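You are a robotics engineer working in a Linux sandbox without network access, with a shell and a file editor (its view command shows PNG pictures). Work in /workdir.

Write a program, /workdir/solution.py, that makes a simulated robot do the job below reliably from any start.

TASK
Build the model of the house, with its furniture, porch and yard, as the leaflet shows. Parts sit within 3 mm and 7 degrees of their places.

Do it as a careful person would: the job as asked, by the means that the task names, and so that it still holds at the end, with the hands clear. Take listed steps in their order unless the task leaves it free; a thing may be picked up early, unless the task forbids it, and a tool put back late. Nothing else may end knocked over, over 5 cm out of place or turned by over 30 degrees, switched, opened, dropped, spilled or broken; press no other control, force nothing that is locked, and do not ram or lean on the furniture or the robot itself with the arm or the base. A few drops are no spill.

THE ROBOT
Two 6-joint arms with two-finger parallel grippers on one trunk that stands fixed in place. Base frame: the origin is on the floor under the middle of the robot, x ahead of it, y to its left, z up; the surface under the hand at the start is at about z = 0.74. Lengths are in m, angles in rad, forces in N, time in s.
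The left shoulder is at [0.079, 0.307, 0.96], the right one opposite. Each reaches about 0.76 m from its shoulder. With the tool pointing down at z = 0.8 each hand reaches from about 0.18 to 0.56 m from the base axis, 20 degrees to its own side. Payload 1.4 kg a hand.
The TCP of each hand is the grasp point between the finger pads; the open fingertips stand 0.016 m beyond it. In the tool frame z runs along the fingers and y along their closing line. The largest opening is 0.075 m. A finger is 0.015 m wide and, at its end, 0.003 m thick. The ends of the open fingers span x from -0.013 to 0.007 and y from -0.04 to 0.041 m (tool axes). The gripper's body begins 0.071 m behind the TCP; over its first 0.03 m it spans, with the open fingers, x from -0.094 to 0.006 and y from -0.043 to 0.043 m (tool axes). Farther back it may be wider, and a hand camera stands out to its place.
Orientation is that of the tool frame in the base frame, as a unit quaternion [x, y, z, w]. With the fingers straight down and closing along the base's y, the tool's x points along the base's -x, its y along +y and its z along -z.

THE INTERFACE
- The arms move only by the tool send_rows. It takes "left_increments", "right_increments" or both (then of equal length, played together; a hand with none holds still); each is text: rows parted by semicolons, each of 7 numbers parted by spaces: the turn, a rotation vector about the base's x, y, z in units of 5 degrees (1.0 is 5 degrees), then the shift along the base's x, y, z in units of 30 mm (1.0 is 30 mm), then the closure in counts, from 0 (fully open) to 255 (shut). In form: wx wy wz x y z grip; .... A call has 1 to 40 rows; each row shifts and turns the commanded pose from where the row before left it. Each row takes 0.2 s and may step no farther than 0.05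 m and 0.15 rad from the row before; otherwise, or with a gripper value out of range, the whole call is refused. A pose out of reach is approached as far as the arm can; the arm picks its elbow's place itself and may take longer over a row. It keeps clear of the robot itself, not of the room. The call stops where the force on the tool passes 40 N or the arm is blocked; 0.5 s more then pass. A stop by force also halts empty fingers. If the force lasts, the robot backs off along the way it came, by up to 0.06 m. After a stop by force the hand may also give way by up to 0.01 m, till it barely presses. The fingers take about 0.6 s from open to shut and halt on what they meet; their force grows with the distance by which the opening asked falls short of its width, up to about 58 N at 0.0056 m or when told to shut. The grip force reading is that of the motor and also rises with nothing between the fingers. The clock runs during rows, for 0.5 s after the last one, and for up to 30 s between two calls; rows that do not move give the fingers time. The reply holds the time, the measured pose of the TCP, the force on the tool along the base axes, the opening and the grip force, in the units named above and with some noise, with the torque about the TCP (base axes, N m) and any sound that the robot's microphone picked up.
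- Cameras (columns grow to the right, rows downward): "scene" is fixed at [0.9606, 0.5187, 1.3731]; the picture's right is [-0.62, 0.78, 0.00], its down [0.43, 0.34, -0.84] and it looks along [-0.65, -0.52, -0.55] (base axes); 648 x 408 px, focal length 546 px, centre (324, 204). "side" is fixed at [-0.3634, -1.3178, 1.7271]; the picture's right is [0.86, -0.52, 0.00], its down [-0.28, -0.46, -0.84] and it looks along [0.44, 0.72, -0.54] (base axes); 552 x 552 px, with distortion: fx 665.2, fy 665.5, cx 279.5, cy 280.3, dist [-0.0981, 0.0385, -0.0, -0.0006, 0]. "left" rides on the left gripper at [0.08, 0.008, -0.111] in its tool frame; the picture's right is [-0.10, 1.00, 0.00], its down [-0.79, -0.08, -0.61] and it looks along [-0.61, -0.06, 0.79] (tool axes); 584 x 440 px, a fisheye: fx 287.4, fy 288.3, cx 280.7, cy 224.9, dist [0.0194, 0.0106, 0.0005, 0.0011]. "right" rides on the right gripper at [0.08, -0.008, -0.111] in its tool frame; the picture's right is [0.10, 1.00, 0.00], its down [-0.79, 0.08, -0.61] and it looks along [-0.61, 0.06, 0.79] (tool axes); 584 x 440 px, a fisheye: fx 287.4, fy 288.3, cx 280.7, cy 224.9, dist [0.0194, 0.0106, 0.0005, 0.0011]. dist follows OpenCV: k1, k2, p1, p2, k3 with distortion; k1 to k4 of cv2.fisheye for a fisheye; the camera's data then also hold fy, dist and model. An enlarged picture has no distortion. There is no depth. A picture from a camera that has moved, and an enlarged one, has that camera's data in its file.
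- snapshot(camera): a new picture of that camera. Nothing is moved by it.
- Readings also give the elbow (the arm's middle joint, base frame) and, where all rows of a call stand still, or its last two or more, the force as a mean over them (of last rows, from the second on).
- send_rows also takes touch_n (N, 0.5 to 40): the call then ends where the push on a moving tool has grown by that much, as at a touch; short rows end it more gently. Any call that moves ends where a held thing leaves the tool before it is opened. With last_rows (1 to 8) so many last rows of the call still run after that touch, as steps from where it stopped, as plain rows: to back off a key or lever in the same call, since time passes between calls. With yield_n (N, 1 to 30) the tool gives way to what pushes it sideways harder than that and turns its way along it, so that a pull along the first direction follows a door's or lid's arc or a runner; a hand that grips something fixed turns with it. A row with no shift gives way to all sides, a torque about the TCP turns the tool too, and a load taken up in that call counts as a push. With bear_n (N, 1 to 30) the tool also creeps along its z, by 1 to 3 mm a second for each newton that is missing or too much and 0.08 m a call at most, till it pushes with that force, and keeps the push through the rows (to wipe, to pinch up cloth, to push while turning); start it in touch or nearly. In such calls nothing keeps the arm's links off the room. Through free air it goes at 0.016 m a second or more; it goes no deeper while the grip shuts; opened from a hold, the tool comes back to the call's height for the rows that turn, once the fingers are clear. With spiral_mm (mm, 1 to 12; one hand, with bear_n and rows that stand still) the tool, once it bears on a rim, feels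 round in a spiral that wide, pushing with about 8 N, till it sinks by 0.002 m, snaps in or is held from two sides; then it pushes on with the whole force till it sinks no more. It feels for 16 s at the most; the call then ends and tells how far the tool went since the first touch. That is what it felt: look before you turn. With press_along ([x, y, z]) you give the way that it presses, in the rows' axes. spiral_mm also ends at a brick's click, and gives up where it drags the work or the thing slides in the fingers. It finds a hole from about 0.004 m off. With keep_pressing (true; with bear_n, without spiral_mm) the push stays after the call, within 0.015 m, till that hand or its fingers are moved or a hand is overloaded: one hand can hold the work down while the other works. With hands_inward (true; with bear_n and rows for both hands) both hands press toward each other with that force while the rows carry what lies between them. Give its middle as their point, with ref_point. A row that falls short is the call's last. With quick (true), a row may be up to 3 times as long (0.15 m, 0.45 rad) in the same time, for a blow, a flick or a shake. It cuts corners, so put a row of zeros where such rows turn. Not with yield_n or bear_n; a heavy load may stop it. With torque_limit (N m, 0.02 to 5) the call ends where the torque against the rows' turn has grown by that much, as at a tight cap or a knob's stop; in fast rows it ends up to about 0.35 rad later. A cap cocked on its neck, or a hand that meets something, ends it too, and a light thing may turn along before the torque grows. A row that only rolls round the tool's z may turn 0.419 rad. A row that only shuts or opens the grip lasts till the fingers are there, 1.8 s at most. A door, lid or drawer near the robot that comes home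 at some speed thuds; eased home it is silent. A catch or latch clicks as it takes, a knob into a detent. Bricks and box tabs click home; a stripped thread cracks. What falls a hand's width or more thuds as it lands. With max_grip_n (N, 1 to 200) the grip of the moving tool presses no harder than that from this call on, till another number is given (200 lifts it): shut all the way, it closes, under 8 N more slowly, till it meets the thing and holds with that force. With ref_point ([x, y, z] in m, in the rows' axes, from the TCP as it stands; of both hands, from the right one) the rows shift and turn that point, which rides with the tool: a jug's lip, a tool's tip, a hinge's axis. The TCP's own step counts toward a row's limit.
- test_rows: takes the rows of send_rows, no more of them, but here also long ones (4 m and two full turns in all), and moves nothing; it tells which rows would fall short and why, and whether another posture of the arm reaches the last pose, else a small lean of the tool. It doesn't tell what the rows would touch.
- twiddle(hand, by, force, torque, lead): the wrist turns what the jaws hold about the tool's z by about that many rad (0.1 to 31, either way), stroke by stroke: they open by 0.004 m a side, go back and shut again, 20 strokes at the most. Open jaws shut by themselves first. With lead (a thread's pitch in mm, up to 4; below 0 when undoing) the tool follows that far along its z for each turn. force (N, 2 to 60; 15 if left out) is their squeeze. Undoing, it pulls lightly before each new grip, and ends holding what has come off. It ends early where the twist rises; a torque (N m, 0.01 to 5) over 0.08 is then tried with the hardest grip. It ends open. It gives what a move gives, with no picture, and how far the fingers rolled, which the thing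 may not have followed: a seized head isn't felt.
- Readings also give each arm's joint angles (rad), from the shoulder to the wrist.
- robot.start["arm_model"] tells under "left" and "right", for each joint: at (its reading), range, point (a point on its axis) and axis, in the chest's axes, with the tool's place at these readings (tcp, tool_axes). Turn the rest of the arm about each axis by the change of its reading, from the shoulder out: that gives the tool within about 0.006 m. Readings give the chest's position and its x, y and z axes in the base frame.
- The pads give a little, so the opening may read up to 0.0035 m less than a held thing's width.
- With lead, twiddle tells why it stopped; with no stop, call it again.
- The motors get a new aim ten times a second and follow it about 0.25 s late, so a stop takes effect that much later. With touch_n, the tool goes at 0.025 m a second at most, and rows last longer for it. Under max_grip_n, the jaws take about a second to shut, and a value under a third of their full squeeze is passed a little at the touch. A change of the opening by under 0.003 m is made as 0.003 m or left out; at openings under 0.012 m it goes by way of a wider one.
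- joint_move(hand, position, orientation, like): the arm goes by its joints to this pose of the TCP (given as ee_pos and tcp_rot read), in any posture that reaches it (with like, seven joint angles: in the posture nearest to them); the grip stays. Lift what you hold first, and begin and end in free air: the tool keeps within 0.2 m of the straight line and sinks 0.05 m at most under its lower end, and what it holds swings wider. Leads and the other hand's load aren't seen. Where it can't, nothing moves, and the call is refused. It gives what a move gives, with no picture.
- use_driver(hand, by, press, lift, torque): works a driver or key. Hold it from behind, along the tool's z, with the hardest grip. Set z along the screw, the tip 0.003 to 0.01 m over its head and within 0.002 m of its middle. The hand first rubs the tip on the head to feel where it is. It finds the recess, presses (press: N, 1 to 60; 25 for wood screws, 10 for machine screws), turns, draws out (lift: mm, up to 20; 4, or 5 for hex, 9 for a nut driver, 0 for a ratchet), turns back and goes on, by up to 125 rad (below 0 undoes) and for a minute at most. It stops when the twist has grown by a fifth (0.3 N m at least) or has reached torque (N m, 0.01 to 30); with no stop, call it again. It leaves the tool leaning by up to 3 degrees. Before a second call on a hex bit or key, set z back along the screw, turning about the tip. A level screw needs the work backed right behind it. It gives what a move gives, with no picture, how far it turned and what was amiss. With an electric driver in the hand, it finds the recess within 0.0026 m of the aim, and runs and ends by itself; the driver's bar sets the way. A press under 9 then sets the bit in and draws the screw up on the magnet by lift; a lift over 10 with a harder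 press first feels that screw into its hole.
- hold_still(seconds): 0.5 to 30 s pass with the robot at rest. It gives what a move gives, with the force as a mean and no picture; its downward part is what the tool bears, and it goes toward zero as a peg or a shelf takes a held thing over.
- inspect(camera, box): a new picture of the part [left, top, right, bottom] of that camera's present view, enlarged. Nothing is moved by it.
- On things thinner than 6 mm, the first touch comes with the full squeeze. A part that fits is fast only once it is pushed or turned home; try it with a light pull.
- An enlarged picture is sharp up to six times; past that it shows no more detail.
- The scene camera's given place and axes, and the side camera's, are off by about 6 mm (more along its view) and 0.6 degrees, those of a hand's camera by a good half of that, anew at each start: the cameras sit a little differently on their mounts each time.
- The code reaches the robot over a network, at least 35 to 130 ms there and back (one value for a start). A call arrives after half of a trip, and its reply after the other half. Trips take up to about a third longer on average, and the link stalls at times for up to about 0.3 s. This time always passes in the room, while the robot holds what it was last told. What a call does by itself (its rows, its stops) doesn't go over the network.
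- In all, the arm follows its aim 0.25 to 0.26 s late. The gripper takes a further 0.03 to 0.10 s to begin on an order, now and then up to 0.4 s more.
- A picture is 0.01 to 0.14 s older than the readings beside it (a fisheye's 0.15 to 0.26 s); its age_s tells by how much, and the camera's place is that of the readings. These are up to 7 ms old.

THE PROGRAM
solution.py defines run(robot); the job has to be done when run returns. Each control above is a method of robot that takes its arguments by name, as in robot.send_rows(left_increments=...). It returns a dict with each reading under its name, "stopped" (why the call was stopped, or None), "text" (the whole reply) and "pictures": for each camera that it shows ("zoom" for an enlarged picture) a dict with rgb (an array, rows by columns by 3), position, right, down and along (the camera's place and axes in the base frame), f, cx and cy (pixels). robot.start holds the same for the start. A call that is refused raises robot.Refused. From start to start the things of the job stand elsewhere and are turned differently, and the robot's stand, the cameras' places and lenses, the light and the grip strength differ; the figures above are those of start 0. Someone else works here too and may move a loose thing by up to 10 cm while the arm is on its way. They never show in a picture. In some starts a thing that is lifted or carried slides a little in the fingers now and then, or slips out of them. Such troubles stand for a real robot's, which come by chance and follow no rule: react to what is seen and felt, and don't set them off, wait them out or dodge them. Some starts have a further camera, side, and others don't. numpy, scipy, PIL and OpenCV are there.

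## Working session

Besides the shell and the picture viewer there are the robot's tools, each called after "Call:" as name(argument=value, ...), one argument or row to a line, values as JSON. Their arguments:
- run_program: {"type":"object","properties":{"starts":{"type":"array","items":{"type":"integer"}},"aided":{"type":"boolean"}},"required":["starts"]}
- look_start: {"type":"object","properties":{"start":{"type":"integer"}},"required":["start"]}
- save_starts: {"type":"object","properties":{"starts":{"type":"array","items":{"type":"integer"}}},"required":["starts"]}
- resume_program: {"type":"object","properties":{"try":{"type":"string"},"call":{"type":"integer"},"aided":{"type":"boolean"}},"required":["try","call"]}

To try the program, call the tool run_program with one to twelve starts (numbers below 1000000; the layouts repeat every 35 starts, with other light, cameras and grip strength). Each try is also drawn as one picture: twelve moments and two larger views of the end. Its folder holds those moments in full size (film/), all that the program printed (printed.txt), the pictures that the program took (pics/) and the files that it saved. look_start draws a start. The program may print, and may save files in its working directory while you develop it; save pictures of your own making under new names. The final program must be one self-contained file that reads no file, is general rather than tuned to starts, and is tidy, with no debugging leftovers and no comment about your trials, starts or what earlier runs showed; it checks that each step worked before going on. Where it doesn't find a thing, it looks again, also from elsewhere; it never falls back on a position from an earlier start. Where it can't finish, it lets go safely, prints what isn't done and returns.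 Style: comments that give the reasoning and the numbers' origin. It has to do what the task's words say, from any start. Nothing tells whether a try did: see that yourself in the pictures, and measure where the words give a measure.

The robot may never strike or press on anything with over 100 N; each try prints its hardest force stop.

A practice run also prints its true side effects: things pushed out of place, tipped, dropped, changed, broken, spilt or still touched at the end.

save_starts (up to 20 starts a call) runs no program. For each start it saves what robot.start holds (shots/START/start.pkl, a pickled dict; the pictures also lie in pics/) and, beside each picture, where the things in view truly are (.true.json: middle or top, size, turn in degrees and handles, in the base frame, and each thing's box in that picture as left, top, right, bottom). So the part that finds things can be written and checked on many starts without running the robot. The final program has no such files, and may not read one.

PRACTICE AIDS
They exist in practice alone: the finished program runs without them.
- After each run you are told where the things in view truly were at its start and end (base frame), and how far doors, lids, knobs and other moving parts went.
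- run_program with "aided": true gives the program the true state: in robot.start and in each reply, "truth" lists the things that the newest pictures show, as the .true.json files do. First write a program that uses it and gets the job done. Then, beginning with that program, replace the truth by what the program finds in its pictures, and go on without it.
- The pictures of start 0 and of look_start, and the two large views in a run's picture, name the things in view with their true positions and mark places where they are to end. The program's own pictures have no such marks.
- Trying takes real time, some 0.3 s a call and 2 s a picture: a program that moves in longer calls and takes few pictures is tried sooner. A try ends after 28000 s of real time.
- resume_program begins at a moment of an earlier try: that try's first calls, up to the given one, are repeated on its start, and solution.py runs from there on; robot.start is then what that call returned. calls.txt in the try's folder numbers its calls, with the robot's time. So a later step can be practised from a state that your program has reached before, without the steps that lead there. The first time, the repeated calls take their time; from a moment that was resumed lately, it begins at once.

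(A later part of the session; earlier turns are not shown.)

```bash
cd /workdir/dev; cat g_eyes.py
```

```text
# ----------------------------------------------------------------------------------------------
# The scene: what is known of the room, and the looking that keeps it up to date. Its frame is
# the robot's, except that it is tied to the lawn base, to which the arms are calibrated.
# ----------------------------------------------------------------------------------------------

TOP = Body(Shape([box(3000, 3000, (700, TABLE_TOP / MM))]), np.eye(4))
MAT_TOP, LAWN_TOP = TABLE_TOP + MAT * MM, TABLE_TOP + (MAT + LAWN) * MM
# Until the kit has been looked over, the hands keep above all of it and short of the leaflet.
UNSEEN_KIT = Body(Shape([box(3000, 3000, (700, 865))]), np.eye(4))
UNSEEN_LEAFLET = Body(Shape([box((530, 900), 3000, (700, 1100))]), np.eye(4))
WORKSPACE = np.array([(0.16, -0.62), (0.7, 0.56)])  # the part of the table that the hands can reach
# How far things may be off when a picture is fitted: what lies flat, what is seated, what is loose.
FLAT, SEATED, LOOSE = spread((0.02, 0.02, 0.1), (0.3, 0.3, 0.05)), spread(0.3, 0.3), spread(1.5, 1.5)


def level(T, z):
    return at(T[0, 3] / MM, T[1, 3] / MM, z / MM, np.arctan2(T[1, 0], T[0, 0]) / DEG)


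class Scene:
    def __init__(self, robot):
        self.robot, self.lenses = robot, robot.start['pictures']
        self.arms = left, right = Arm(robot, 'left'), Arm(robot, 'right')
        left.other, right.other = right, left
        self.forget()

    def forget(self):
        """All parts exist from the start, though it isn't known where."""
        for arm in self.arms:
            arm.forget()
        self.tray, self.base = Part(TRAY), Part(BASE)
        self.parts, self.seats = [self.base] + [Part(kind) for kind, _, _ in STEPS], []
        for kind, under, T in STEPS:
            self.seats.append(Seat(kind, T, next(part for part in self.parts if part.kind is under), GATES.get(kind),
                                   next((seat for seat in self.seats if seat.kind is under), None)))
        self.doubts, self.leaflet, self.unseen = {}, UNSEEN_LEAFLET, [UNSEEN_KIT]
        self.overview = None  # the fixed camera's last whole view

    @property
    def things(self):
        """All whose place is known. What sits on a lost part has gone with it."""
        return [thing for thing in (TOP, self.tray, *self.parts) if not any(body.lost for body in thing.lineage())]

    @property
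    def missing(self):
        return sorted((part for part in self.parts if part.lost), key=lambda part: -part.shape.radius)

    @property
    def doubtful(self):
        """The things that didn't show where they should, or may have been pushed."""
        return [thing for thing in self.things if thing in self.doubts]

    def riders(self, part):
        """The part and all that sits on it."""
        return [rider for rider in self.parts if part in rider.lineage() and (rider is part or not rider.lost)]

    def whole(self, part):
        """The part and all that sits on it as one kind, to be searched for."""
        pieces = [(inv(part.T) @ rider.T, rider.shape) for rider in self.riders(part) if rider is not part]
        if not pieces:
            return part.kind
        solids = [Solid(apply(T, solid.corners) / MM, solid.colour) for T, shape in pieces for solid in shape.solids]
        lines = [np.r_[apply(T, line[:2]), line[2:] @ T[:3, :3].T]
                 for T, shape in [(np.eye(4), part.shape), *pieces] for line in shape.edges[shape.painted]]
        return Kind(part.kind.name, Shape(part.shape.solids + solids, lines, part.shape.patches), 1, [])

    def sitter(self, seat):
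        return next((part for part in self.things if part.parent is seat.parent and part.kind is seat.kind and seat.holds(part)), None)

    def place(self, part, T):
        """Take note of where a part stands: in a seat, or loose."""
        if part is self.base and not self.tray.lost:
            T = self.tray.T @ level(inv(self.tray.T) @ T, LAWN * MM)
        part.attach(None, T)
        part.attach(next((seat.parent for seat in self.seats if seat.kind is part.kind and seat.parent in self.things and seat.holds(part)), None))
        part.lost = False
        for rider in self.riders(part):
            self.doubts.pop(rider, None)

    def obstacles(self, *but):
        bodies = [thing for thing in self.things if thing not in but] + [self.leaflet, *self.unseen]
        if self.base.placed and (self.base.lost or self.base in self.doubts):
            # The house may stand anywhere within 10 cm of where it stood.
            top = max(rider.corners[:, 2].max() for rider in self.riders(self.base))
            bodies.append(Body(Shape([box(460, 400, (700, top / MM))]), level(self.base.T, 0)))
        return bodies

    def own_bodies(self):
        """The robot as it stands at this moment."""
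        return TRUNK + [Body(body.shape, body.local, body.parent) for arm in self.arms for body in (*arm.links, arm.hand)]

    def go(self, arm, goal):
        """Go to these joint angles through free air."""
        for q in route(arm, goal, self.obstacles(arm.load) + arm.other.bodies()):
            arm.trail.append(arm.q)
            arm.follow([q])
        arm.free_lag = arm.lag

    def park(self, arm):
        if not arm.parked:
            self.go(arm, PARKED)

    def travel(self, arm, goal):
        """As go, but the other arm makes way if it has to."""
        ahead = np.linspace(arm.q, goal, 12)[1:]
        if not arm.other.load and arm.clearance(ahead, WIDEST, arm.other.bodies(), arm.cargo).min() < MARGIN:
            self.park(arm.other)
        self.go(arm, goal)

    def face(self, arms, target, eyes, subject=None, others=(), bearing=CLEAR_VIEW):
        """Turn the camera of one of these arms to target, from another side than these eyes. That arm, or None.

        subject is a body that should show well. others are in the way besides the things.
        """
        choices = []
        for arm in arms:
            obstacles = self.obstacles(arm.load) + list(others) + (arm.other.bodies() if arm.other.load else [])
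            q = viewpoints(arm, target, (0.24, 0.3, 0.37), obstacles, bearing)
            if len(q):
                cameras = arm.cameras(q)
                sight = unit(target - cameras[:, :3, 3])
                novelty = np.min([np.full(len(q), 1.2)] + [angle(sight, unit(target - eye[:3, 3])) + 0.3 * angle(cameras[:, :3, 0], eye[:3, 0])
                                                           for eye in eyes], 0)
                # From 35 degrees off the vertical, tops and sides show about equally well.
                worth = (novelty - (angle(sight, -Z) - 35 * DEG) ** 2 - 0.1 * length((q - arm.q) * LEVERS)
                         - length(target - cameras[:, :3, 3]) - 2 * bool(arm.load))
                # The robot's platform must not stand between, nor close beside the line of sight.
                lines = target - sight[:, None] * np.linspace(0.03, 0.24, 8)[:, None]
                worth -= 3 * (gaps(lines, 0, TRUNK).min(1) < 0.015)
                best = np.argsort(-worth)
                best = best[np.unique(np.round(cameras[best, :3, 3] / 0.03), axis=0, return_index=True)[1]]
                choices += [(worth[i], arm, q[i], cameras[i, :3, 3]) for i in best]
        choices = sorted(choices, key=lambda choice: -choice[0])[:60]
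        if subject:
            # What the last view tells least is how far along it, across the table, a thing is.
            blind = unit((target - eyes[-1][:3, 3]) * (1, 1, 0.2)) if eyes else Z
            screens = [thing for thing in self.things if getattr(thing, 'kind', None) is not subject.kind or not subject.near(thing)]
            screens += TRUNK + [body for body in others if not isinstance(body, Keepout)]
            choices.sort(key=lambda choice: -0.5 * choice[0] - np.log(1 + telling(choice[3], subject, screens, blind)))
        for _, arm, q, _ in choices[:3]:
            try:
                self.travel(arm, q)
                return arm
            except NoWay:
                continue
        return None

    def pictures(self, arms, points=None, border=0.03):
        """New views from these hands, enlarged to the points and a border round them if that shows more."""
        replies = []
        for arm in arms:
            arm.update()
            frame = None if points is None else View(self.lenses[arm.name], arm.camera).frame(points, border)
            replies.append(self.robot.inspect(camera=arm.name, box=frame) if frame else self.robot.snapshot(camera=arm.name))
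        return [View(*reply['pictures'].values(), arm.camera, self.own_bodies()) for arm, reply in zip(arms, replies)]

    def steady(self, view):
        """The prior of a camera that was fitted to the base before, and has not moved."""
        return view.camera.local, spread(0.4, 2, view.eye - self.base.middle)

    def overlook(self, points):
        """An enlarged view of these points from the fixed camera; none if that can't be fitted to what stands there."""
        frame = self.overview.frame(points, 0.04)
        reply = self.robot.inspect(camera='scene', box=frame) if frame else self.robot.snapshot(camera='scene')
        view = View(*reply['pictures'].values(), Body(self.overview.camera.shape, self.overview.camera.local), self.own_bodies())
        standing = [thing for thing in self.things[1:] if not any(thing is arm.load for arm in self.arms)]
        if self.locate(view, standing, self.steady(view), 6 * MM) < SHOWN:
            return []
        self.overview.camera = view.camera
        return [view]

    def refit(self, views, part, doubt):
        """Fit a part that may be this far off to views whose cameras are known. Its support."""
        things = self.things
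        for view in views:
            view.claim([thing for thing in things[1:] if thing is not part], things)
        return best_fit([(view, part) for view in views], things, part, doubt) if views else UNTOLD

    def face_about(self, views, part):
        """Turn a part that has a front round, if it shows better so; says whether. What is alike both ways cancels out."""
        if len(part.kind.turns) > 1 or part is self.base or len(self.riders(part)) > 1:
            return False
        T, results = part.local, []
        for part.local in (T, T @ at(yaw=180)):
            matches = fit([(view, part) for view in views], self.things, {part: (part.local, LOOSE)}, 2 * MM)[0]
            results.append((sum(m.support() - UNTOLD * m.count for m in matches), part.local))
        turned = results[1][0] > results[0][0] + 3
        part.local = results[1][1] if turned else T
        return turned

    def locate(self, view, bodies, prior, reach):
        """Fit a camera to known bodies; their support. If that is poor, it may be off by more than its prior has it."""
        camera, things, pairs = view.camera, self.things, [(view, body) for body in bodies]
        view.claim([], [])
        matches = fit(pairs, things, {camera: prior}, reach)[0]
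        T, plain = camera.local, support(matches)
        if matches and plain < PLAIN:
            camera.local = prior[0]
            shown = best_fit([(view, m.body) for m in matches], things, camera, prior[1] + spread(0.2, 1.2))
            if shown > max(plain + 0.04, SHOWN):
                return shown
            camera.local = T
        return plain

    def measure(self, views, subject=None, doubt=None, keep=(), reach=3 * MM):
        """Fit the hands' cameras, a subject and all else that shows to new views. Says whether the subject showed.

        The arms learn from it. Bystanders may give a little, but only those in keep stay so; if they
        don't show where they should, they are noted as doubtful.
        """
        arms, things = [arm for arm in self.arms if any(view.camera is arm.camera for view in views)], self.things
        bystanders = [thing for thing in things[1:] if thing is not subject and self.doubts.keys().isdisjoint(thing.lineage())]
        priors = {thing: (thing.local, FLAT if thing in (self.tray, self.base) else SEATED if thing.seated else LOOSE) for thing in bystanders}
        priors |= {view.camera: self.steady(view) for view in views} | {arm.camera: arm.calibration.predict()[:2] for arm in arms}
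        # First the cameras, so that it is known which edges are the bystanders'.
        for view in views:
            self.locate(view, bystanders, priors[view.camera], reach)
        matches, covariances = fit(list(itertools.product(views, bystanders)), things, priors, 2.5 * MM)
        if subject:
            priors[subject] = subject.local, doubt
            self.refit(views, subject, doubt)
            matches, covariances = fit([(m.view, m.body) for m in matches] + [(view, subject) for view in views], things, priors, 1.5 * MM)
        shown = not subject or support(matches, subject) > FAINT.get(subject.kind, SHOWN)
        self.doubts |= {thing: support(matches, thing) for thing in bystanders if thing is not self.tray and support(matches, thing) < thing.alarm}
        sound = shown and not (self.base in bystanders and self.base in self.doubts)
        for body, (local, _) in priors.items():
            if not (shown if body is subject else sound) or (body in bystanders and body not in (self.tray, self.base, *keep)):
                body.local = local
        for arm in arms if sound else ():
            arm.calibration.learn(arm.camera.local, covariances[arm.camera])
        return shown

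    def look_over(self, places, views, part=None):
        """Add a view of each of these places to views; enlarged, if it is for the sake of a part."""
        for place in places:
            arm = self.face(self.arms, place, [view.camera.T for view in views[-3:]], part)
            if arm:
                views += self.pictures([arm], part.corners if part else None, 0.06)
                self.measure(views[-1:], reach=6 * MM)
        return views

    # ---- The first look round ----

    def search_base(self, view, seeds=None):
        """The base's score and pose as one view has it, with the camera up to some degrees off."""
        search = Search([view], [TOP])
        if seeds is None:
            seeds = search.seeds(BASE, BASE.rests[:1], grid(BASE.shape, (0.2, -0.3), (0.6, 0.2)) + Z * MAT * MM)
        return search.best(BASE.shape, seeds, six((2, 2, 3), 8), 8 * MM)

    def set_base(self, rough):
        """The fixed camera knows its place better than a raw hand does: if it agrees, it sets the frame."""
        score, T = self.search_base(self.overview)
        agrees = score > FOUND and np.all(np.abs(difference(T, rough)) < six(12, 70))
        self.place(self.base, level(T if agrees else rough, LAWN_TOP))
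        if agrees:
            self.overview.camera.local = self.base.T @ inv(T) @ self.overview.camera.local

    def sees_base(self, views, reach):
        """Measure while the base is all that is known, and so fixes the frame. Says whether it showed."""
        T, self.base.alarm = self.base.T, SHOWN
        self.measure(views, reach=reach)
        self.base.local, self.base.alarm = T, GONE
        return self.doubts.pop(self.base, None) is None

    def calibrate(self, arm):
        """Views of the base from all round, until five have taught the arm where it truly is."""
        eyes, good = [], []
        while len(good) < 5:
            known = not self.base.lost
            if len(eyes) > 11 or not self.face([arm], self.base.middle if known else np.array([0.37, -0.06, LAWN_TOP]), eyes):
                raise Trouble(f'the {arm.name} hand cannot see the lawn base')
            view, = self.pictures([arm])
            camera, doubt, _ = arm.calibration.predict()
            eyes.append(camera)
            score, T = self.search_base(view, camera @ inv(scattered(camera, 2 * doubt, 2500)) @ self.base.T if good else None)
            if score > FOUND:
                if not known:
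                    self.set_base(T)
                view.camera.local = self.base.T @ inv(T) @ camera
                if self.sees_base([view], 2.5 * MM):
                    good.append(view)
        return good

    def measure_fingers(self, arm):
        """The camera's mount is off by up to a centimetre; its own fingers, narrow and wide, tell how."""
        given, eyes, results = arm.hand.local, [], []
        doubt = spread(0.4, (3, 3, 6))
        # The dark fingers show best against the lawn.
        while len(eyes) < 4 and self.face([arm], self.base.middle, eyes, bearing=BEHIND_FINGERS):
            eyes.append(arm.camera.T)
            camera, hand, pairs = Body(FIELD, np.eye(4)), Body(Shape(finger_solids(14, 7)), given), []
            for opening in (0.014, WIDEST):
                arm.open(opening)
                fingers = Shape(finger_solids(arm.opening / MM, 7))
                view, = self.pictures([arm], apply(arm.hand.T, fingers.corners[fingers.corners[:, 2] > -0.03]), 0.015)
                view.camera, view.blockers = camera, [Body(RAIL, np.eye(4), hand)]
                pairs.append((view, Body(fingers, np.eye(4), hand)))
            results.append((best_fit(pairs, [], hand, doubt), hand.local))
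            if results[-1][0] > 0.9 * PLAIN:
                break
        arm.hand.local = max(results + [(1.1 * GONE, given)], key=lambda result: result[0])[1]

    def find_tray(self, views):
        """The mat lies lengthwise before the robot, under the base."""
        search = Search(views, self.things)
        seeds = pose(p=self.base.T[:3, 3] - Z * LAWN * MM) @ lattice(np.arange(-90, 91, 9), np.arange(-120, 121, 9), np.arange(-15, 16, 1.5))
        scatter = six((0.01, 0.01, 0.8), (5, 5, 0.1))
        _, T = search.best(LOADED_TRAY, seeds, scatter, 6 * MM)
        # Its many parallel edges leave false fits a few millimetres beside the true one.
        beside = T @ at((0, 5, -5, 0, 0), (0, 0, 0, 5, -5))
        score, T = search.polish(LOADED_TRAY, beside, np.diag(scatter ** 2), 3 * MM)
        if score < FOUND / 2:
            raise Trouble('the mat is not to be seen')
        self.tray.local, self.tray.shape, self.tray.lost = T, LOADED_TRAY, False
        self.leaflet = Body(leaflet_shape(110), at(205, 0, -MAT), self.tray)

    def find_leaflet(self, views):
        """If it can't be made out, the hands go on keeping off all the room where it might stand."""
        seeds = self.leaflet.T @ lattice(np.arange(-15, 50, 10), np.arange(-150, 151, 10), np.arange(-10, 11, 2)) @ SHEET_LEAN
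        score, T = Search(views, self.things).best(SHEET, seeds, six((0.01, 0.5, 1), (6, 6, 1)), 7 * MM)
        if score > FOUND:
            self.leaflet = Body(leaflet_shape(10), level(T, TABLE_TOP))

    def tour(self, views):
        """Views of both ends of the mat and of the table beyond them."""
        for side in (-1, 1):
            places = np.array([(-60, 250, 30), (110, 250, 30), (-60, 400, 0), (90, 400, 0), (200, 400, 0)]) * (1, side, 1) * MM
            self.look_over(apply(self.tray.T, places), views)
        return views

    def check_holders(self, views):
        """Tell which of the missing parts stand in the holders."""
        missing, search = self.missing, Search(views, self.things)
        worth = np.zeros((len(SLOTS), len(missing)))
        for row, (kinds, local) in zip(worth, SLOTS):
            for kind in kinds:
                part = Part(kind, local, self.tray)
                # The score knows the colours; the support has every window's edge.
                row[[kind is other.kind for other in missing]] = (search.score(kind.shape, part.T[None], 1.2 * MM)[0] + support(
                    [Matches(view, part, self.things, 1.5 * MM) for view in views], part))
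        for i, j in zip(*linear_sum_assignment(-worth)):
            if worth[i, j] > SHOWN + FOUND / 2:
                self.place(missing[j], self.tray.T @ SLOTS[i][1])

    def survey(self):
        picture = self.robot.snapshot(camera='scene')['pictures']['scene']
        self.overview, views = View(picture, Body(FAR_FIELD, camera_pose(picture)), self.own_bodies()), []
        for arm in self.arms:
            self.park(arm.other)
            views += self.calibrate(arm)
            self.measure_fingers(arm)
        # Both arms have learnt from the same base only if the first still finds it in its place.
        if not (self.face(self.arms[:1], self.base.middle, []) and self.sees_base(self.pictures(self.arms[:1]), 5 * MM)):
            raise Trouble('the lawn base was moved')
        self.find_tray(views)
        self.tour(views)
        # The first views were taken with the arms still poorly known; fit all of them once more, together.
        priors = {view.camera: (view.camera.local, spread(0.3, 2.5)) for view in views} | {self.tray: (self.tray.local, 25 * FLAT)}
        fit(list(itertools.product(views, (self.base, self.tray))), self.things, priors, 3 * MM)
        self.find_leaflet(views)
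        self.check_holders(views)
        self.tray.shape = TRAY.shape
        self.find_missing(views, self.missing, WORKSPACE, MAT_TOP + 4 * MM)
        self.unseen = []

    # ---- Finding parts ----

    def confirm(self, part):
        """Some close looks at where a part is thought to be, to measure it afresh. Says whether it is there."""
        views, before = self.look_over([part.middle] * (3 if part.seated else 2), [], part), part.T
        others = [thing for thing in self.things if part not in thing.lineage()]
        score, T = Search(views, others).near(self.whole(part), before, not part.seated and part is not self.base) if views else (0, before)
        there = score > LIKELY
        if part.seated and not part.lost:
            # In the house a part may be hidden or in deep shade. So it stays unless its edges are missing, or show better elsewhere.
            stays, local = self.refit(views, part, part.play), part.local
            part.attach(part.parent, T)
            if not there or self.refit(views, part, SEATED) < stays + 0.08:
                part.local, there = local, stays > GONE + 0.04
            T = part.T
        part.lost = not there
        if there:
            if part in self.doubts and length(apply(T, part.shape.corners) - apply(before, part.shape.corners)).max() < 2 * MM:
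                part.alarm = min(part.alarm, self.doubts[part] - 0.03)  # a false alarm: this part just shows poorly
            self.place(part, T)
            if self.face_about(views, part):
                self.place(part, part.T)
            part.searches = 0
        return there

    def find_missing(self, views, parts, area, highest=np.inf):
        """Search these views for some missing parts, between two corners of the table and no higher than this.

        Upright comes before lying, and the likeliest places first. Each find is to get a closer look.
        """
        search = Search(views, self.things)
        for rests, some in itertools.product((slice(1), slice(1, None)), (slice(700), slice(700, 3500))):
            guesses = {}
            for part in [part for part in parts if part.lost and (rests.stop or part is not self.base)]:
                kind = self.whole(part)
                places = grid(kind.shape, *area)
                places = places[(search.ground(places) < highest) & (gaps(places + Z * 0.02, 0, [self.leaflet]) > 0)]
                places = search.likely(kind.shape, places)[some]
                score, T = search.find(kind, kind.rests[rests], places) if len(places) else (0, None)
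                if score < FOUND or np.any((T[:2, 3] < WORKSPACE[0]) | (T[:2, 3] > WORKSPACE[1])):
                    continue
                if score > SURE and not part.placed:
                    self.place(part, T)
                    self.doubts[part] = 1
                    search.add(part)
                else:
                    guesses[score] = part, T
            for _, (part, T) in sorted(guesses.items(), reverse=True):
                was = part.parent, part.local
                part.attach(None, T)
                if search.sound(part.shape, T[None])[0] > 0.5 and self.confirm(part):
                    for rider in self.riders(part):
                        search.add(rider)
                else:
                    part.parent, part.local = was

    def seek(self):
        """Look for the missing parts round where they were last, then all over the table."""
        self.unseen = [UNSEEN_KIT]
        try:
            for arm in self.arms:
                self.park(arm)
            for part in self.missing:
                part.searches += 1
                if part.placed and part.lost:
                    middle = np.r_[part.middle[:2], MAT_TOP].clip((*WORKSPACE[0], 0), (*WORKSPACE[1], 1))
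                    # Things are moved by up to 10 cm, and bounce about as far.
                    views = self.look_over(middle + np.array([(1, 1, 0), (-1, -1, 0), (1, -1, 0), (-1, 1, 0)]) * 0.04, [])
                    self.find_missing(views, [part], middle[:2] + np.array([[-0.14], [0.14]]))
            if self.missing:
                views = self.tour(self.look_over(apply(self.tray.T, np.array([(0, -100, 0), (0, 100, 0)] * 2) * MM), []))
                self.find_missing(views, self.missing, WORKSPACE)
        finally:
            self.unseen = []
        for part in self.missing:
            if part.seated:  # it is nowhere else, so it is still in its seat and only shows poorly
                self.place(part, part.T)
                part.alarm = 0

    def inspect(self):
        """Look the house over from all round. What doesn't show where it should, or shows better elsewhere, is doubted."""
        house = self.riders(self.base)[1:]
        views = self.look_over([np.mean([part.middle for part in house], 0)] * 5, [])
        for part in house if self.base not in self.doubts else ():
            local, best = part.local, self.refit(views, part, part.play)
            part.local = local
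            plain = support(fit([(view, part) for view in views], self.things, {part: (local, SEATED)}, 1.2 * MM)[0])
            if plain < SHOWN:
                part.local = local
            if plain < part.alarm + 0.04 or best > max(plain + 0.07, SHOWN):
                self.doubts[part] = 1
```

```bash
cd /workdir/dev; ./lg 027_start51 40 110 | grep -v travel | head -70; ./lg 027_start51 410 470 | grep -v travel | grep -v '^  m' | head -50
```

```text
  m12 c40 p[20] ok 0.3s lawn_base 0.75/280 | cam[0.4 0.2 0.1 0.5 2.7 -2 ]
  m13 c42 p[21] ok 0.2s lawn_base 0.75/167 | cam[0.3 -0.1 0 0.3 -0.6 -1.1]
  m14 c44 p[22] ok 0.0s lawn_base 0.42/0 | cam[0 0.1 0.1 -0.7 0.1 -0.3]
  m15 c46 p[23] ok 0.0s lawn_base 0.42/0 | cam[0.2 0 0 -0.7 0.9 0 ]
  m16 c48 p[24] ok 0.0s lawn_base 0.67/46 | cam[0 -0.2 0 -1.1 -0.1 1 ]
  m17 c50 p[25] ok 0.2s lawn_base 0.75/238 | cam[-0.5 0 0.1 1.2 -1.1 -1.4]
  m18 c52 p[26] ok 0.2s lawn_base 0.69/216 | cam[-0.5 0.1 0.2 0 0.2 -1.7]
  m19 c54 p[27] ok 0.1s lawn_base 0.63/35 | cam[0 0.2 0 -0.4 0.4 0.2]
  m20 c57 p[28] ok 0.0s lawn_base 0.42/0 | cam[0.1 -0.1 0.1 0.6 0.4 -0.1]
  m21 c59 p[29] ok 0.0s lawn_base 0.42/0 | cam[-0.2 0.2 -0.1 -0.9 -0.8 -0.7]
  leaflet (243.5 -77.4 -9.7 yaw -2.4 lean 0.1) found
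 find_missing 1 roof upper_flo porch_roo table bed sofa chimney_p
  find roof 1 700 0.58 (435.6 -354.3 756.5 yaw 69.7 lean 0.1) 4.7s
  find upper floor 1 700 0.64 (266.7 -343.0 756.3 yaw -91.9 lean 0.1) 7.0s
  find porch roof 1 700 0.24 (631.9 -3.0 747.2 yaw 83.1 lean 7.8) 4.9s
  find table 1 700 0.39 (267.2 293.1 756.5 yaw 87.5 lean 0.5) 6.4s
  find bed 1 700 0.47 (378.7 318.5 756.8 yaw 137.4 lean 1.2) 8.1s
  find sofa 1 700 0.41 (566.4 367.3 746.6 yaw -35.3 lean 2.7) 8.6s
  find chimney pot 1 700 0.54 (260.9 -448.3 756.4 yaw -13.7 lean 2.1) 6.0s
 confirm porch_roo (631.9 -3.0 747.2 yaw 83.1 lean 7.8)
   locate 0.56 -> 0.60 [0 0 0 0 0 0]
  m22 c61 p[30] ok 0.7s lawn_base 0.42/0 | cam[0 0 -0.1 0.1 -0.1 0 ]
  m23 c64 p[31] ok 0.8s lawn_base 0.42/0 | cam[0 0 0 -0.1 0 -0.1]
  find porch roof 1 100 0.27 (636.8 0.6 742.2 yaw 89.7 lean 12.1) 1.0s
  find porch roof 1 100 0.24 (618.9 -7.4 755.4 yaw 92.7 lean 98.3) 1.5s
  find porch roof 1 100 0.29 (645.5 -13.2 773.7 yaw -60.2 lean 85.3) 1.3s
  find porch roof 1 100 0.25 (632.6 -7.2 762.9 yaw -96.3 lean 166.2) 1.4s
  near porch roof 0.29 (645.5 -13.2 773.7 yaw -60.2 lean 85.3) [-74.9 -76.5 120.2 13.6 -10.2 26.5] 6.4s
  there
 still missing
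STEP c64 t196 mem 904
 confirm roof (435.6 -354.3 756.5 yaw 69.7 lean 0.1)
  m24 c66 p[32] ok 0.4s lawn_base 0.74/216 | cam[0.1 0 0 0.7 -0.9 -0.6]
  m25 c68 p[33] ok 0.4s lawn_base 0.70/84 | cam[0 0.1 0.2 0.3 0.8 -0.1]
  near roof 0.64 (436.0 -354.4 755.7 yaw 70.0 lean 0.3) [0.3 0.1 0.3 0.4 -0.1 -0.7] 0.9s
  there
STEP c68 t206 mem 904
 confirm upper_flo (266.7 -343.0 756.3 yaw -91.9 lean 0.1)
  m26 c70 p[34] ok 0.7s lawn_base 0.72/300 | cam[0 -0.1 0 -0.2 0 0.6]
  m27 c72 p[35] ok 0.5s lawn_base 0.42/0 | cam[-0.1 0.1 0 0 -0.1 -0.9]
  near upper floor 0.62 (266.9 -342.6 756.1 yaw -92.0 lean 0.2) [0.2 -0.1 -0.1 0.2 0.4 -0.1] 2.8s
  there
STEP c72 t219 mem 904
 confirm table (267.2 293.1 756.5 yaw 87.5 lean 0.5)
  m28 c74 p[36] ok 0.4s lawn_base 0.42/0 | cam[0.1 -0.1 0 0.5 -0.5 0.9]
  m29 c76 p[37] ok 0.1s lawn_base 0.42/0 | cam[0 -0.3 0 0.2 -0.8 1.3]
  near table 0.67 (267.1 292.2 756.4 yaw 88.1 lean 0.8) [-0.3 0.1 0.6 0 -0.9 -0.1] 0.3s
  there
STEP c76 t228 mem 904
 confirm bed (378.7 318.5 756.8 yaw 137.4 lean 1.2)
  m30 c78 p[38] ok 0.2s lawn_base 0.63/58 | cam[0.1 -0.2 0 0.6 -0.2 0 ]
   locate 0.27 -> 0.64 [-0.1 0.5 0.5 -0.2 2.6 -4.4]
  m31 c80 p[39] ok 0.3s lawn_base 0.42/0 | cam[0.1 -0.1 0.1 0.5 0.8 -0.1]
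  near bed 0.66 (378.9 317.9 756.9 yaw 137.1 lean 1.0) [0 -0.8 -0.2 0.2 -0.5 0.1] 0.5s
  there
STEP c80 t237 mem 904
 confirm sofa (566.4 367.3 746.6 yaw -35.3 lean 2.7)
   locate 0.37 -> 0.52 [0 0 0 0 0 0]
  m32 c82 p[40] ok 0.3s lawn_base 0.42/0 | cam[0.1 0 0 -0.2 0.8 0.3]
   locate 0.23 -> 0.46 [0 0 0 0 0 0]
  m33 c84 p[41] ok 0.2s lawn_base 0.42/0 | cam[-0.1 0.2 -0.1 -0.4 -0.6 -0.5]
  find sofa 1 81 0.54 (566.4 365.9 748.1 yaw -34.0 lean 2.2) 0.8s
  find sofa 1 81 0.23 (560.8 369.9 769.1 yaw -176.5 lean 98.2) 1.0s
  find sofa 1 81 0.33 (571.9 371.4 753.4 yaw 137.4 lean 85.8) 1.0s
  find sofa 1 81 0.40 (568.4 371.2 754.5 yaw -33.7 lean 84.3) 0.7s
  find sofa 1 81 0.25 (580.1 356.3 764.8 yaw 116.1 lean 72.5) 0.7s
  find sofa 1 81 0.40 (565.9 363.1 761.1 yaw 145.0 lean 155.3) 0.7s
  find sofa 1 81 0.36 (569.6 371.4 749.5 yaw -33.6 lean 82.6) 0.8s
  find sofa 1 81 0.26 (566.6 363.2 766.3 yaw -57.3 lean 60.8) 0.9s
  find sofa 1 81 0.28 (568.1 361.1 757.0 yaw 133.4 lean 57.6) 0.9s
     rel [0 -0.2 0.1 0.1 -0.3 2.9]
   fix c412 2 [0 -0.1 0.1 -0.3 0 -0.6] lead [-8 12 -7 -5 -1 -11] F [0 1 1]
   glide c414 45 [0.2 -0.4 0 0.9 1.5 -0.7] lead [-12 0 -16 15 -2 -15] F [0 0 -1]
     rel [-0.1 -0.2 0.4 0.1 0 -0.2]
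  result [-0.1 -0.2 0.4 0.1 0 -0.2] misfit 0.2 0.4
STEP c416 t847 mem 904
TROUBLE c416 step 9 no grasp brings the porch roof to its place
STEP c416 t865 mem 904
 confirm porch_roo (645.5 -13.2 773.7 yaw -60.2 lean 85.3)
   locate 0.40 -> 0.53 [0 0 0 0 0 0]
  find porch roof 1 100 0.22 (631.7 -0.0 742.9 yaw 91.5 lean 6.8) 0.2s
  find porch roof 1 100 0.28 (615.4 3.7 753.8 yaw 77.8 lean 82.9) 0.2s
  find porch roof 1 100 0.25 (619.7 -26.7 763.3 yaw 21.0 lean 80.6) 0.2s
  find porch roof 1 100 0.26 (638.7 9.0 761.8 yaw 166.7 lean 145.5) 0.2s
  near porch roof 0.28 (615.4 3.7 753.8 yaw 77.8 lean 82.9) [14.2 -65.4 123.2 -30 16.9 -19.9] 1.1s
  NOT THERE
STEP c421 t880 mem 904
 find_missing 2 porch_roo
  find porch roof 1 700 0.19 (629.4 -28.6 739.4 yaw 93.0 lean 9.4) 0.8s
  find porch roof 1 1294 0.11 (778.8 109.2 741.5 yaw 77.8 lean 11.2) 1.1s
  find porch roof 3 700 0.25 (616.2 -41.3 773.4 yaw -126.8 lean 93.9) 2.3s
 confirm porch_roo (616.2 -41.3 773.4 yaw -126.8 lean 93.9)
   locate 0.50 -> 0.59 [0 0 0 0 0 0]
  find porch roof 1 100 0.23 (633.2 -15.9 741.1 yaw 103.4 lean 15.1) 0.3s
  find porch roof 1 100 0.21 (624.5 -53.0 751.8 yaw 100.1 lean 81.7) 0.4s
  find porch roof 1 100 0.30 (610.4 -40.1 771.0 yaw -51.3 lean 86.9) 0.3s
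  find porch roof 1 100 0.29 (629.2 -41.9 764.4 yaw -82.2 lean 152.9) 0.4s
  near porch roof 0.30 (610.4 -40.1 771.0 yaw -51.3 lean 86.9) [2.1 -7.1 1.9 -5.7 1.1 -2.4] 1.8s
  there
 still missing
STEP c444 t935 mem 904
TROUBLE c444 step 9 no grasp brings the porch roof to its place
STEP c444 t953 mem 904
 confirm porch_roo (610.4 -40.1 771.0 yaw -51.3 lean 86.9)
   locate 0.23 -> 0.61 [0 0 0 0 0 0]
  find porch roof 1 100 0.28 (644.1 -40.3 742.1 yaw 7.3 lean 6.9) 0.8s
  find porch roof 1 100 0.23 (640.0 -19.3 758.0 yaw 59.7 lean 85.9) 0.8s
  find porch roof 1 100 0.30 (648.0 -28.8 772.9 yaw -2.8 lean 97.1) 0.6s
  find porch roof 1 100 0.29 (630.3 -27.7 768.1 yaw 54.9 lean 160.0) 0.6s
  near porch roof 0.30 (648.0 -28.8 772.9 yaw -2.8 lean 97.1) [-13.4 2.7 143 37.5 11.3 1.9] 3.6s
  there
STEP c449 t971 mem 904
TROUBLE c449 step 9 no grasp brings the porch roof to its place
STEP c449 t985 mem 904
 confirm porch_roo (648.0 -28.8 772.9 yaw -2.8 lean 97.1)
   locate 0.37 -> 0.57 [0 0 0 0 0 0]
  find porch roof 1 100 0.21 (640.5 -4.1 740.6 yaw 84.9 lean 0.8) 0.4s
  find porch roof 1 100 0.25 (614.1 1.2 753.1 yaw 79.5 lean 82.1) 0.7s
  find porch roof 1 100 0.24 (622.2 -0.9 769.5 yaw 136.8 lean 100.4) 0.8s
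  find porch roof 1 100 0.25 (640.0 -33.6 766.8 yaw -58.9 lean 151.1) 0.4s
```

```bash
cd /workdir/dev; cat z_log.py; cat ntools.py; cat t2.py
```

```text
# ======================= dev only =======================
import pickle, time, io, traceback, weakref, resource
def peak(): return resource.getrusage(resource.RUSAGE_SELF).ru_maxrss // 1024
np.set_printoptions(precision=2, suppress=True, linewidth=200)
def d6(d): return (d / six(1, 1)).round(1)
def p6(T): return '(%.1f %.1f %.1f yaw %.1f lean %.1f)' % (*(T[:3, 3] / MM), np.degrees(np.arctan2(T[1, 0], T[0, 0])), np.degrees(angle(T[:3, 2], Z)))
def name_of(b): return getattr(getattr(b, 'kind', None), 'name', 'cam' if b.shape in (FIELD, FAR_FIELD) or b.shape is None else 'body').replace(' ', '_')[:9]
SHARED = {n: v for n, v in globals().items() if isinstance(v, (Kind, Body, Shape))}
SHARED |= {n + '.shape': v.shape for n, v in SHARED.items() if isinstance(v, (Kind, Body))}
SHARED |= {'TRUNK%d' % i: b for i, b in enumerate(TRUNK)} | {'LINK%d' % i: b for i, b in enumerate(LINK_SHAPES)} | {'hand%d' % i: hand_shape(i) for i in range(77)}
SHARED_ID = {id(v): n for n, v in SHARED.items()}
class Packer(pickle.Pickler):
    def persistent_id(self, o):
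        if isinstance(o, Recorder): return 'ROBOT'
        if isinstance(o, np.ndarray) and o.ndim == 3 and o.size > 100000: return ('pic', PICS[id(o)][0]) if id(o) in PICS else ('drop', 0)
        return SHARED_ID.get(id(o))
    def reducer_override(self, o):
        if type(o) in CLASSES.values(): return (object.__new__, (type(o),), {k: v for k, v in o.__dict__.items() if k not in ('image', 'claims')} | ({'claims': None, 'claimers': []} if isinstance(o, View) else {}))
        return NotImplemented
class Unpacker(pickle.Unpickler):
    folder, robot = '.', None
    def persistent_load(self, n):
        if n == 'ROBOT': return self.robot
        if isinstance(n, tuple):
            if n[0] != 'pic': return None
            a = cv2.imread('%s/rec/%03d.png' % (self.folder, n[1]))[..., ::-1].copy(); return a
        return SHARED[n]
    def find_class(self, module, name):
        return CLASSES[name] if name in CLASSES else super().find_class(module, name)
CLASSES = {n: v for n, v in globals().items() if isinstance(v, type) and v.__module__ == Body.__module__ and n not in ('Packer', 'Unpacker')}
import sys, types, os
sys.modules['devclasses'] = types.ModuleType('devclasses')
for n, v in CLASSES.items(): v.__module__ = 'devclasses'; setattr(sys.modules['devclasses'], n, v)
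PICS = {}
def dump(o, name):
    with open('rec/%s.pkl' % name, 'wb') as f: Packer(f).dump(o)
def load(folder, name, robot=None):
    u = Unpacker(open('%s/rec/%s.pkl' % (folder, name), 'rb')); u.folder, u.robot = folder, robot; return u.load()
class Recorder:
    def __init__(self, robot):
        os.makedirs('rec', exist_ok=True); self.robot, self.start, self.Refused, self.calls, self.moves, self.t = robot, robot.start, robot.Refused, 0, [], 0
        self.keep(robot.start)
    def keep(self, r):
        self.last = r
        for p in r.get('pictures', {}).values():
            p['rgb'] = np.asarray(p['rgb']); n = LAST['pics'] = LAST.get('pics', -1) + 1; PICS[id(p['rgb'])] = (n,); weakref.finalize(p['rgb'], PICS.pop, id(p['rgb']), None); cv2.imwrite('rec/%03d.png' % n, p['rgb'][..., ::-1])
    def __getattr__(self, name):
        def call(**k):
            r = getattr(self.robot, name)(**k); self.calls += 1; self.keep(r)
            self.moves.append((name, k, {a: b for a, b in r.items() if a != 'pictures'}))
            extra = [l for l in r['text'].split('\n') if any(w in l.lower() for w in ('sound', 'hear', 'thud', 'click'))]
            if r['stopped'] or extra: both('  !! call', self.calls, r['stopped'], extra)
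            return r
        return call
def wrap(owner, name):
    def deco(f):
        old = owner[name] if isinstance(owner, dict) else getattr(owner, name)
        new = lambda *a, **k: f(old, *a, **k)
        owner.__setitem__(name, new) if isinstance(owner, dict) else setattr(owner, name, new)
    return deco
LAST = {}
SHORT = print
LOG = None
def print(*a, **k):
    if LOG: SHORT(*a, file=LOG, flush=True)
    else: SHORT(*a)
def both(*a): SHORT(*a); LOG and print(*a)
@wrap(globals(), 'fit')
def _(old, pairs, others, priors, reach):
    pairs = list(pairs); bodies = dict.fromkeys(b for v, b in pairs); m, c = old(pairs, others, priors, reach)
    LAST.update(m=m, c=c, d={b: difference(b.local, T) for b, (T, _) in priors.items()}, s={b: support(m, b) for b in bodies}, k={b: sum(x.count for x in m if x.body is b) for b in bodies}); return m, c
def calls(self): return getattr(self.robot, 'calls', 0)
@wrap(Scene, 'measure')
def _(old, self, views, subject=None, doubt=None, keep=(), reach=3 * MM):
    n = [PICS.get(id(v.rgb), (-1,))[0] for v in views]; t = time.time(); before = set(self.doubtful)
    LAST['n'] = LAST.get('n', 0) + 1
    if LOG: dump((self, (views, subject, doubt, keep, reach)), 'm%03d' % LAST['n'])
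    ok = old(self, views, subject, doubt, keep, reach)
    print('  m%d c%d p%s %s %.1fs' % (LAST['n'], calls(self), n, 'ok' if ok else 'FAILED', time.time() - t), *('%s %.2f/%d' % (name_of(b), s, LAST['k'][b]) for b, s in LAST['s'].items() if b is subject or (b is self.base and s) or (LAST['k'][b] > 60 and s < .4)),
          '|', *('%s%s' % (name_of(b), d6(d)) for b, d in LAST['d'].items() if b is subject or b.shape in (FIELD, FAR_FIELD) or b.shape is None), *(['DOUBT'] + ['%s:%.2f' % (name_of(b), self.doubts[b]) for b in set(self.doubtful) - before] if set(self.doubtful) - before else []))
    return ok
@wrap(Scene, 'inspect')
def _(old, self):
    print(' INSPECT c%d' % calls(self)); LAST['refits'] = True
    try: old(self)
    finally: LAST['refits'] = False
@wrap(Scene, 'refit')
def _(old, self, views, part, doubt):
    T = part.T; s = old(self, views, part, doubt)
    if LAST.get('refits'): print('   refit', name_of(part), '%.2f' % s, d6(difference(part.T, T)), *('misfit %.1f %.1f' % tuple(np.divide(seat.misfit(part), (MM, DEG))) for seat in self.seats if self.sitter(seat) is part))
    return s
@wrap(Scene, 'locate')
def _(old, self, view, bodies, prior, reach):
    LAST['best'] = []; log = []; inner = globals()['best_fit']
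    def spy(pairs, others, body, cov): log.append(support(LAST['m'])); log.append(nudged(prior[0], LAST['d'][body])); return inner(pairs, others, body, cov)
    globals()['best_fit'] = spy
    try: r = old(self, view, bodies, prior, reach)
    finally: globals()['best_fit'] = inner
    if log and LAST['best'][0] > log[0] + .04: print('   locate %.2f -> %.2f' % (log[0], LAST['best'][0]), d6(difference(view.camera.local, log[1])))
    if view.camera.shape is FAR_FIELD: print('   fixed %.2f' % r, d6(difference(view.camera.local, prior[0])))
    return r
@wrap(Scene, 'find_leaflet')
def _(old, self, views):
    old(self, views); print('  leaflet', p6(inv(self.tray.T) @ self.leaflet.T), 'found' if self.leaflet.parent is None else 'NOT FOUND')
@wrap(Scene, 'check_holders')
def _(old, self, views):
    if LOG: dump((self, views), 'holders')
    old(self, views)
@wrap(Handler, 'way_in')
def _(old, self, *a):
    T = old(self, *a)
    if length(T[:3, 3]) > 1e-5: print('   way_in', (T[:3, 3] / MM).round(1))
    return T
@wrap(Handler, 'reseat')
def _(old, self, seat, part):
    m = lambda: '%.1f %.1f' % tuple(np.divide(seat.misfit(part), (MM, DEG)))
    both(' RESEAT c%d' % calls(self), name_of(part), m()); LAST['seat'] = seat, seat.way_round(part), part
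    try: return old(self, seat, part)
    finally: LAST['seat'] = None; print('  result misfit', m())
@wrap(Scene, 'search_base')
def _(old, self, view, seeds=None):
    s, T = old(self, view, seeds); print('  base search %.2f' % s, p6(T)); return s, T
@wrap(Scene, 'measure_fingers')
def _(old, self, arm):
    before = arm.hand.local; LAST['best'] = []; old(self, arm); print('  fingers', arm.name, np.array(LAST['best']), d6(difference(inv(arm.hand.local), inv(before))))
@wrap(globals(), 'best_fit')
def _(old, *a):
    s = old(*a); LAST.setdefault('best', []).append(s); return s
@wrap(Scene, 'find_tray')
def _(old, self, views):
    old(self, views); print('  tray', p6(self.tray.T))
@wrap(Scene, 'find_missing')
def _(old, self, *a):
    if LOG: LAST['f'] = LAST.get('f', 0) + 1; dump((self, a), 'find%d' % LAST['f'])
    print(' find_missing', LAST.get('f'), *map(name_of, self.missing)); old(self, *a); print(' still missing', *map(name_of, self.missing))
@wrap(Search, 'find')
def _(old, self, kind, rests, places):
    t = time.time(); s, T = old(self, kind, rests, places); print('  find', kind.name, len(rests), len(places), '%.2f' % s, p6(T), '%.1fs' % (time.time() - t)); return s, T
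@wrap(Search, 'near')
def _(old, self, kind, T0, loose):
    t = time.time(); s, T = old(self, kind, T0, loose); print('  near', kind.name, '%.2f' % s, p6(T), d6(difference(T, T0)), '%.1fs' % (time.time() - t)); return s, T
@wrap(Scene, 'confirm')
def _(old, self, part):
    print(' confirm', name_of(part), p6(part.T)); LAST['confirms'] = LAST.get('confirms', 0) + 1; LAST['refits'] = True
    try: r = old(self, part)
    finally: LAST['refits'] = False
    print('  there' if r else '  NOT THERE', 'seated' if part.seated else ''); return r
def err(arm, goal): return d6(difference(arm.hand.T @ pose(p=Z * .009), goal @ pose(p=Z * .009)))
@wrap(Arm, 'glide')
def _(old, self, goal, *a, **k):
    d = length(goal[:3, 3] - self.hand.T[:3, 3]) / MM; ok = old(self, goal, *a, **k); ok or print('   PRESSING c%d' % calls(self)); print('   %s c%d %.0f' % ('fix' if a else 'glide', calls(self), d), err(self, goal), 'lead', ((self.aim - self.q) * 1e3).round().astype(int), 'F', np.round(self.robot.last[self.name + '_ft_force']).astype(int)); return ok
@wrap(Arm, 'send')
def _(old, self, aims, *a, **k):
    old(self, aims, *a, **k); LAST.setdefault('sends', []).append((self.name, np.array(aims), self.q, self.trend, bool(self.load), calls(self)))
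@wrap(Arm, 'shut')
def _(old, self, force):
    T = self.hand.T; old(self, force); print('   shut %.1f' % (self.opening / MM), self.robot.last[self.name + '_grip_force'], err(self, T))
@wrap(Scene, 'travel')
def _(old, self, arm, goal):
    n, t = calls(self), time.time(); old(self, arm, goal); print('   travel', arm.name, calls(self) - n, '%.1fs' % (time.time() - t), err(arm, arm.tool(goal)))
@wrap(Handler, 'take')
def _(old, self, arm, part, grasp, width):
    print(' TAKE c%d' % calls(self), arm.name, name_of(part), p6(part.T), 'width %.1f lean %.0f' % (width / MM, angle((part.T @ grasp)[:3, 2], -Z) / DEG), (apply(grasp, Z * .009) / MM).round()); old(self, arm, part, grasp, width)
@wrap(Handler, 'put')
def _(old, self, arm, seat, turn):
    part = arm.load; print(' PUT c%d' % calls(self), arm.name, name_of(part), 'seat' if seat in self.seats else 'SPOT', p6(seat.T), 'lean %.0f' % (angle((seat.T @ turn @ inv(part.local))[:3, 2], -Z) / DEG)); LAST['seat'] = seat, turn, part
    try: old(self, arm, seat, turn)
    finally: LAST['seat'] = None
    print('  result', d6(difference(inv(seat.T) @ part.T, turn)), 'misfit %.1f %.1f' % tuple(np.divide(seat.misfit(part), (MM, DEG))))
@wrap(Scene, 'measure')
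def _(old, self, *a, **k):
    ok = old(self, *a, **k)
    if LAST.get('seat'): seat, turn, part = LAST['seat']; print('     rel', d6(difference(inv(seat.T) @ part.T, turn)))
    return ok
@wrap(Builder, 'step')
def _(old, self):
    if LOG: dump(self, 's%04d' % calls(self))
    print('STEP c%d t%.0f mem %d' % (calls(self), time.time() - LAST.get('t0', 0), peak()))
    if LAST.get('until') and LAST['until'](self): return False
    try: return old(self)
    except Trouble as e: both('TROUBLE c%d step %d' % (calls(self), len(self.done) + 1), e); raise
import pickle,json,glob,sys,time
np.set_printoptions(precision=3,suppress=True,linewidth=170)
def draw(view,bodies,others=None,scale=2,crop=None,col=(255,0,255),sp=3,gain=1):
    im=cv2.resize(view.rgb,None,fx=scale,fy=scale,interpolation=cv2.INTER_CUBIC if scale>=1 else cv2.INTER_AREA)
    if gain!=1: im=(255*(im/255.)**(1/gain)).astype(np.uint8)
    for b in bodies:
        P,_=view.edges_of(b,bodies if others is None else others,sp)
        if len(P):
            for u in (view.project(apply(b.T,P))+.5)*scale-.5: cv2.circle(im,tuple(np.round(u*16).astype(int)),11,col,-1,cv2.LINE_AA,4)
    if crop is not None: im=im[max(0,int(crop[1]*scale)):int(crop[3]*scale),max(0,int(crop[0]*scale)):int(crop[2]*scale)]
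    return im
def show(ims,cols=3,name='a'):
    h=max(i.shape[0] for i in ims); w=max(i.shape[1] for i in ims); rows=-(-len(ims)//cols)
    o=np.zeros((h*rows,w*min(cols,len(ims)),3),np.uint8)
    for k,i in enumerate(ims): o[k//cols*h:k//cols*h+i.shape[0],k%cols*w:k%cols*w+i.shape[1]]=i
    cv2.imwrite(f'/workdir/v/{name}.png',o[...,::-1])
def label(im,t):
    im=np.ascontiguousarray(im); cv2.putText(im,str(t),(3,14),0,.45,(0,0,0),3); cv2.putText(im,str(t),(3,14),0,.45,(255,255,0),1); return im
def d6(d): return (d/six(1,1)).round(2)
def p6(T): return '(%.1f %.1f %.1f yaw %.1f lean %.1f)'%(*(T[:3,3]/MM),np.degrees(np.arctan2(T[1,0],T[0,0])),np.degrees(angle(T[:3,2],Z)))
def truth(s):
    D={}
    for f in glob.glob(f'/workdir/shots/{s%35}/pics/*.true.json'):
        for t in json.load(open(f))['things']: D[(t['name'],tuple(t['centre']))]=t
    return list(D.values())
def start(s): return pickle.load(open(f'/workdir/shots/{s}/start.pkl','rb'))
def ortho(view,T,ur,vr,S=6,grid=10,gain=1.0):
    u=np.arange(ur[0],ur[1],1/S); v=np.arange(vr[1],vr[0],-1/S); U,V=np.meshgrid(u,v)
    px=view.project(apply(T,np.stack([U,V,0*U],-1)*MM)).astype(np.float32)
    im=cv2.remap(view.rgb,px,None,cv2.INTER_CUBIC); im=(255*(im/255.)**(1/gain)).astype(np.uint8); o=im.copy()
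    for a in range(-600,600,grid):
        if ur[0]<=a<ur[1]: x=int(round((a-ur[0])*S)); cv2.line(o,(x,0),(x,o.shape[0]),(0,255,255),1); cv2.putText(im,str(a),(x+2,12),0,.4,(255,255,0),1); cv2.putText(o,str(a),(x+2,12),0,.4,(255,255,0),1)
        if vr[0]<a<=vr[1]: y=int(round((vr[1]-a)*S)); cv2.line(o,(0,y),(o.shape[1],y),(0,255,255),1); cv2.putText(im,str(a),(2,y-2),0,.4,(255,255,0),1); cv2.putText(o,str(a),(2,y-2),0,.4,(255,255,0),1)
    return cv2.addWeighted(im,.7,o,.3,0)
def frame(u,v,o=(0,0,0)): return pose(np.c_[u,v,np.cross(u,v)],np.array(o)*MM)
KINDS=list(dict.fromkeys(s[0] for s in STEPS))
def use(f): exec(compile(open('/workdir/dev/'+f).read().rsplit("\nif __name__",1)[0],f,'exec'),globals())
def faces(matches,shape,blur=.7*MM,minw=8):
    """least squares outward shift of each plane of shape"""
    n=len(shape.planes); H=np.eye(n)/(2*MM)**2; g=np.zeros(n); W=np.zeros(n)
    for m in matches:
        if m.body.shape is not shape: continue
        r,w,world,normal=m.terms(blur); on=np.abs(m.points@shape.planes[:,:3].T+shape.planes[:,3])<.02*MM
        own=np.maximum.reduceat(m.points@shape.planes[:,:3].T+shape.planes[:,3],shape.first,axis=1)<.02*MM
        on&=np.repeat(own,np.diff(np.r_[shape.first,n]),axis=1)
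        J=on*(normal@m.body.T[:3,:3]@shape.planes[:,:3].T); ww=4*w*min(1,60/m.count)
        H+=J.T@(J*ww[:,None]); g+=J.T@(r*ww); W+=(on*w[:,None]).sum(0)
    d=-np.linalg.solve(H,g); sd=np.sqrt(np.diag(np.linalg.inv(H)))
    for k,f in enumerate(shape.first):
        out=[]
        for i in range(f,f+len(shape.solids[k].planes)):
            p=shape.planes[i]; a=np.abs(p[:3]).argmax()
            if W[i]>minw and sd[i]<.5*MM: out.append(('%s%s %.1f>%.1f'%('+' if p[a]>0 else '-','xyz'[a],-p[3]*p[a]/MM,(-p[3]+d[i])*p[a]/MM)) if abs(p[a])>.999 else '%s%+.1f'%(p[:3].round(1),d[i]/MM))
        print('   solid',k,*sorted(out,key=lambda s:s[1::-1]),sep='  ')
def plot(x,y,c=None,xr=(-30,30),yr=(-30,30),size=230,title='',step=10,line=False):
    im=np.full((size,size,3),255,np.uint8); X_=lambda v:int((v-xr[0])/(xr[1]-xr[0])*size); Y_=lambda v:int((yr[1]-v)/(yr[1]-yr[0])*size)
    for g in np.arange(-100,100)*step: cv2.line(im,(X_(g),0),(X_(g),size),(120,)*3 if g==0 else (225,)*3); cv2.line(im,(0,Y_(g)),(size,Y_(g)),(120,)*3 if g==0 else (225,)*3)
    if line: cv2.line(im,(X_(-99),Y_(-99)),(X_(99),Y_(99)),(0,160,0))
    for i in range(len(x)):
        t=0 if c is None else float(np.clip(c[i],-1,1)); cv2.circle(im,(X_(x[i]),Y_(y[i])),1,(int(255*max(t,0)),0,int(255*max(-t,0))),-1)
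    cv2.rectangle(im,(0,0),(size-1,size-1),(0,0,0)); cv2.putText(im,title,(3,12),0,.4,(0,0,0)); return im
exec(open('n.py').read())
# draw the views of some measurements with the things as then believed
F=glob.glob('/workdir/runs/%s*'%sys.argv[1])[0]; ims=[]; sc_=float(os.environ.get('S',.7))
for n in sys.argv[2:]:
    sc,a=load(F,'m%03d'%int(n))
    if os.environ.get('FIT'): sc.measure(*a)
    for v in a[0]: ims.append(label(draw(v,[] if os.environ.get('RAW') else sc.things[1:],sc.things,scale=sc_,sp=7),n))
show(ims,int(os.environ.get('C',3)))
```

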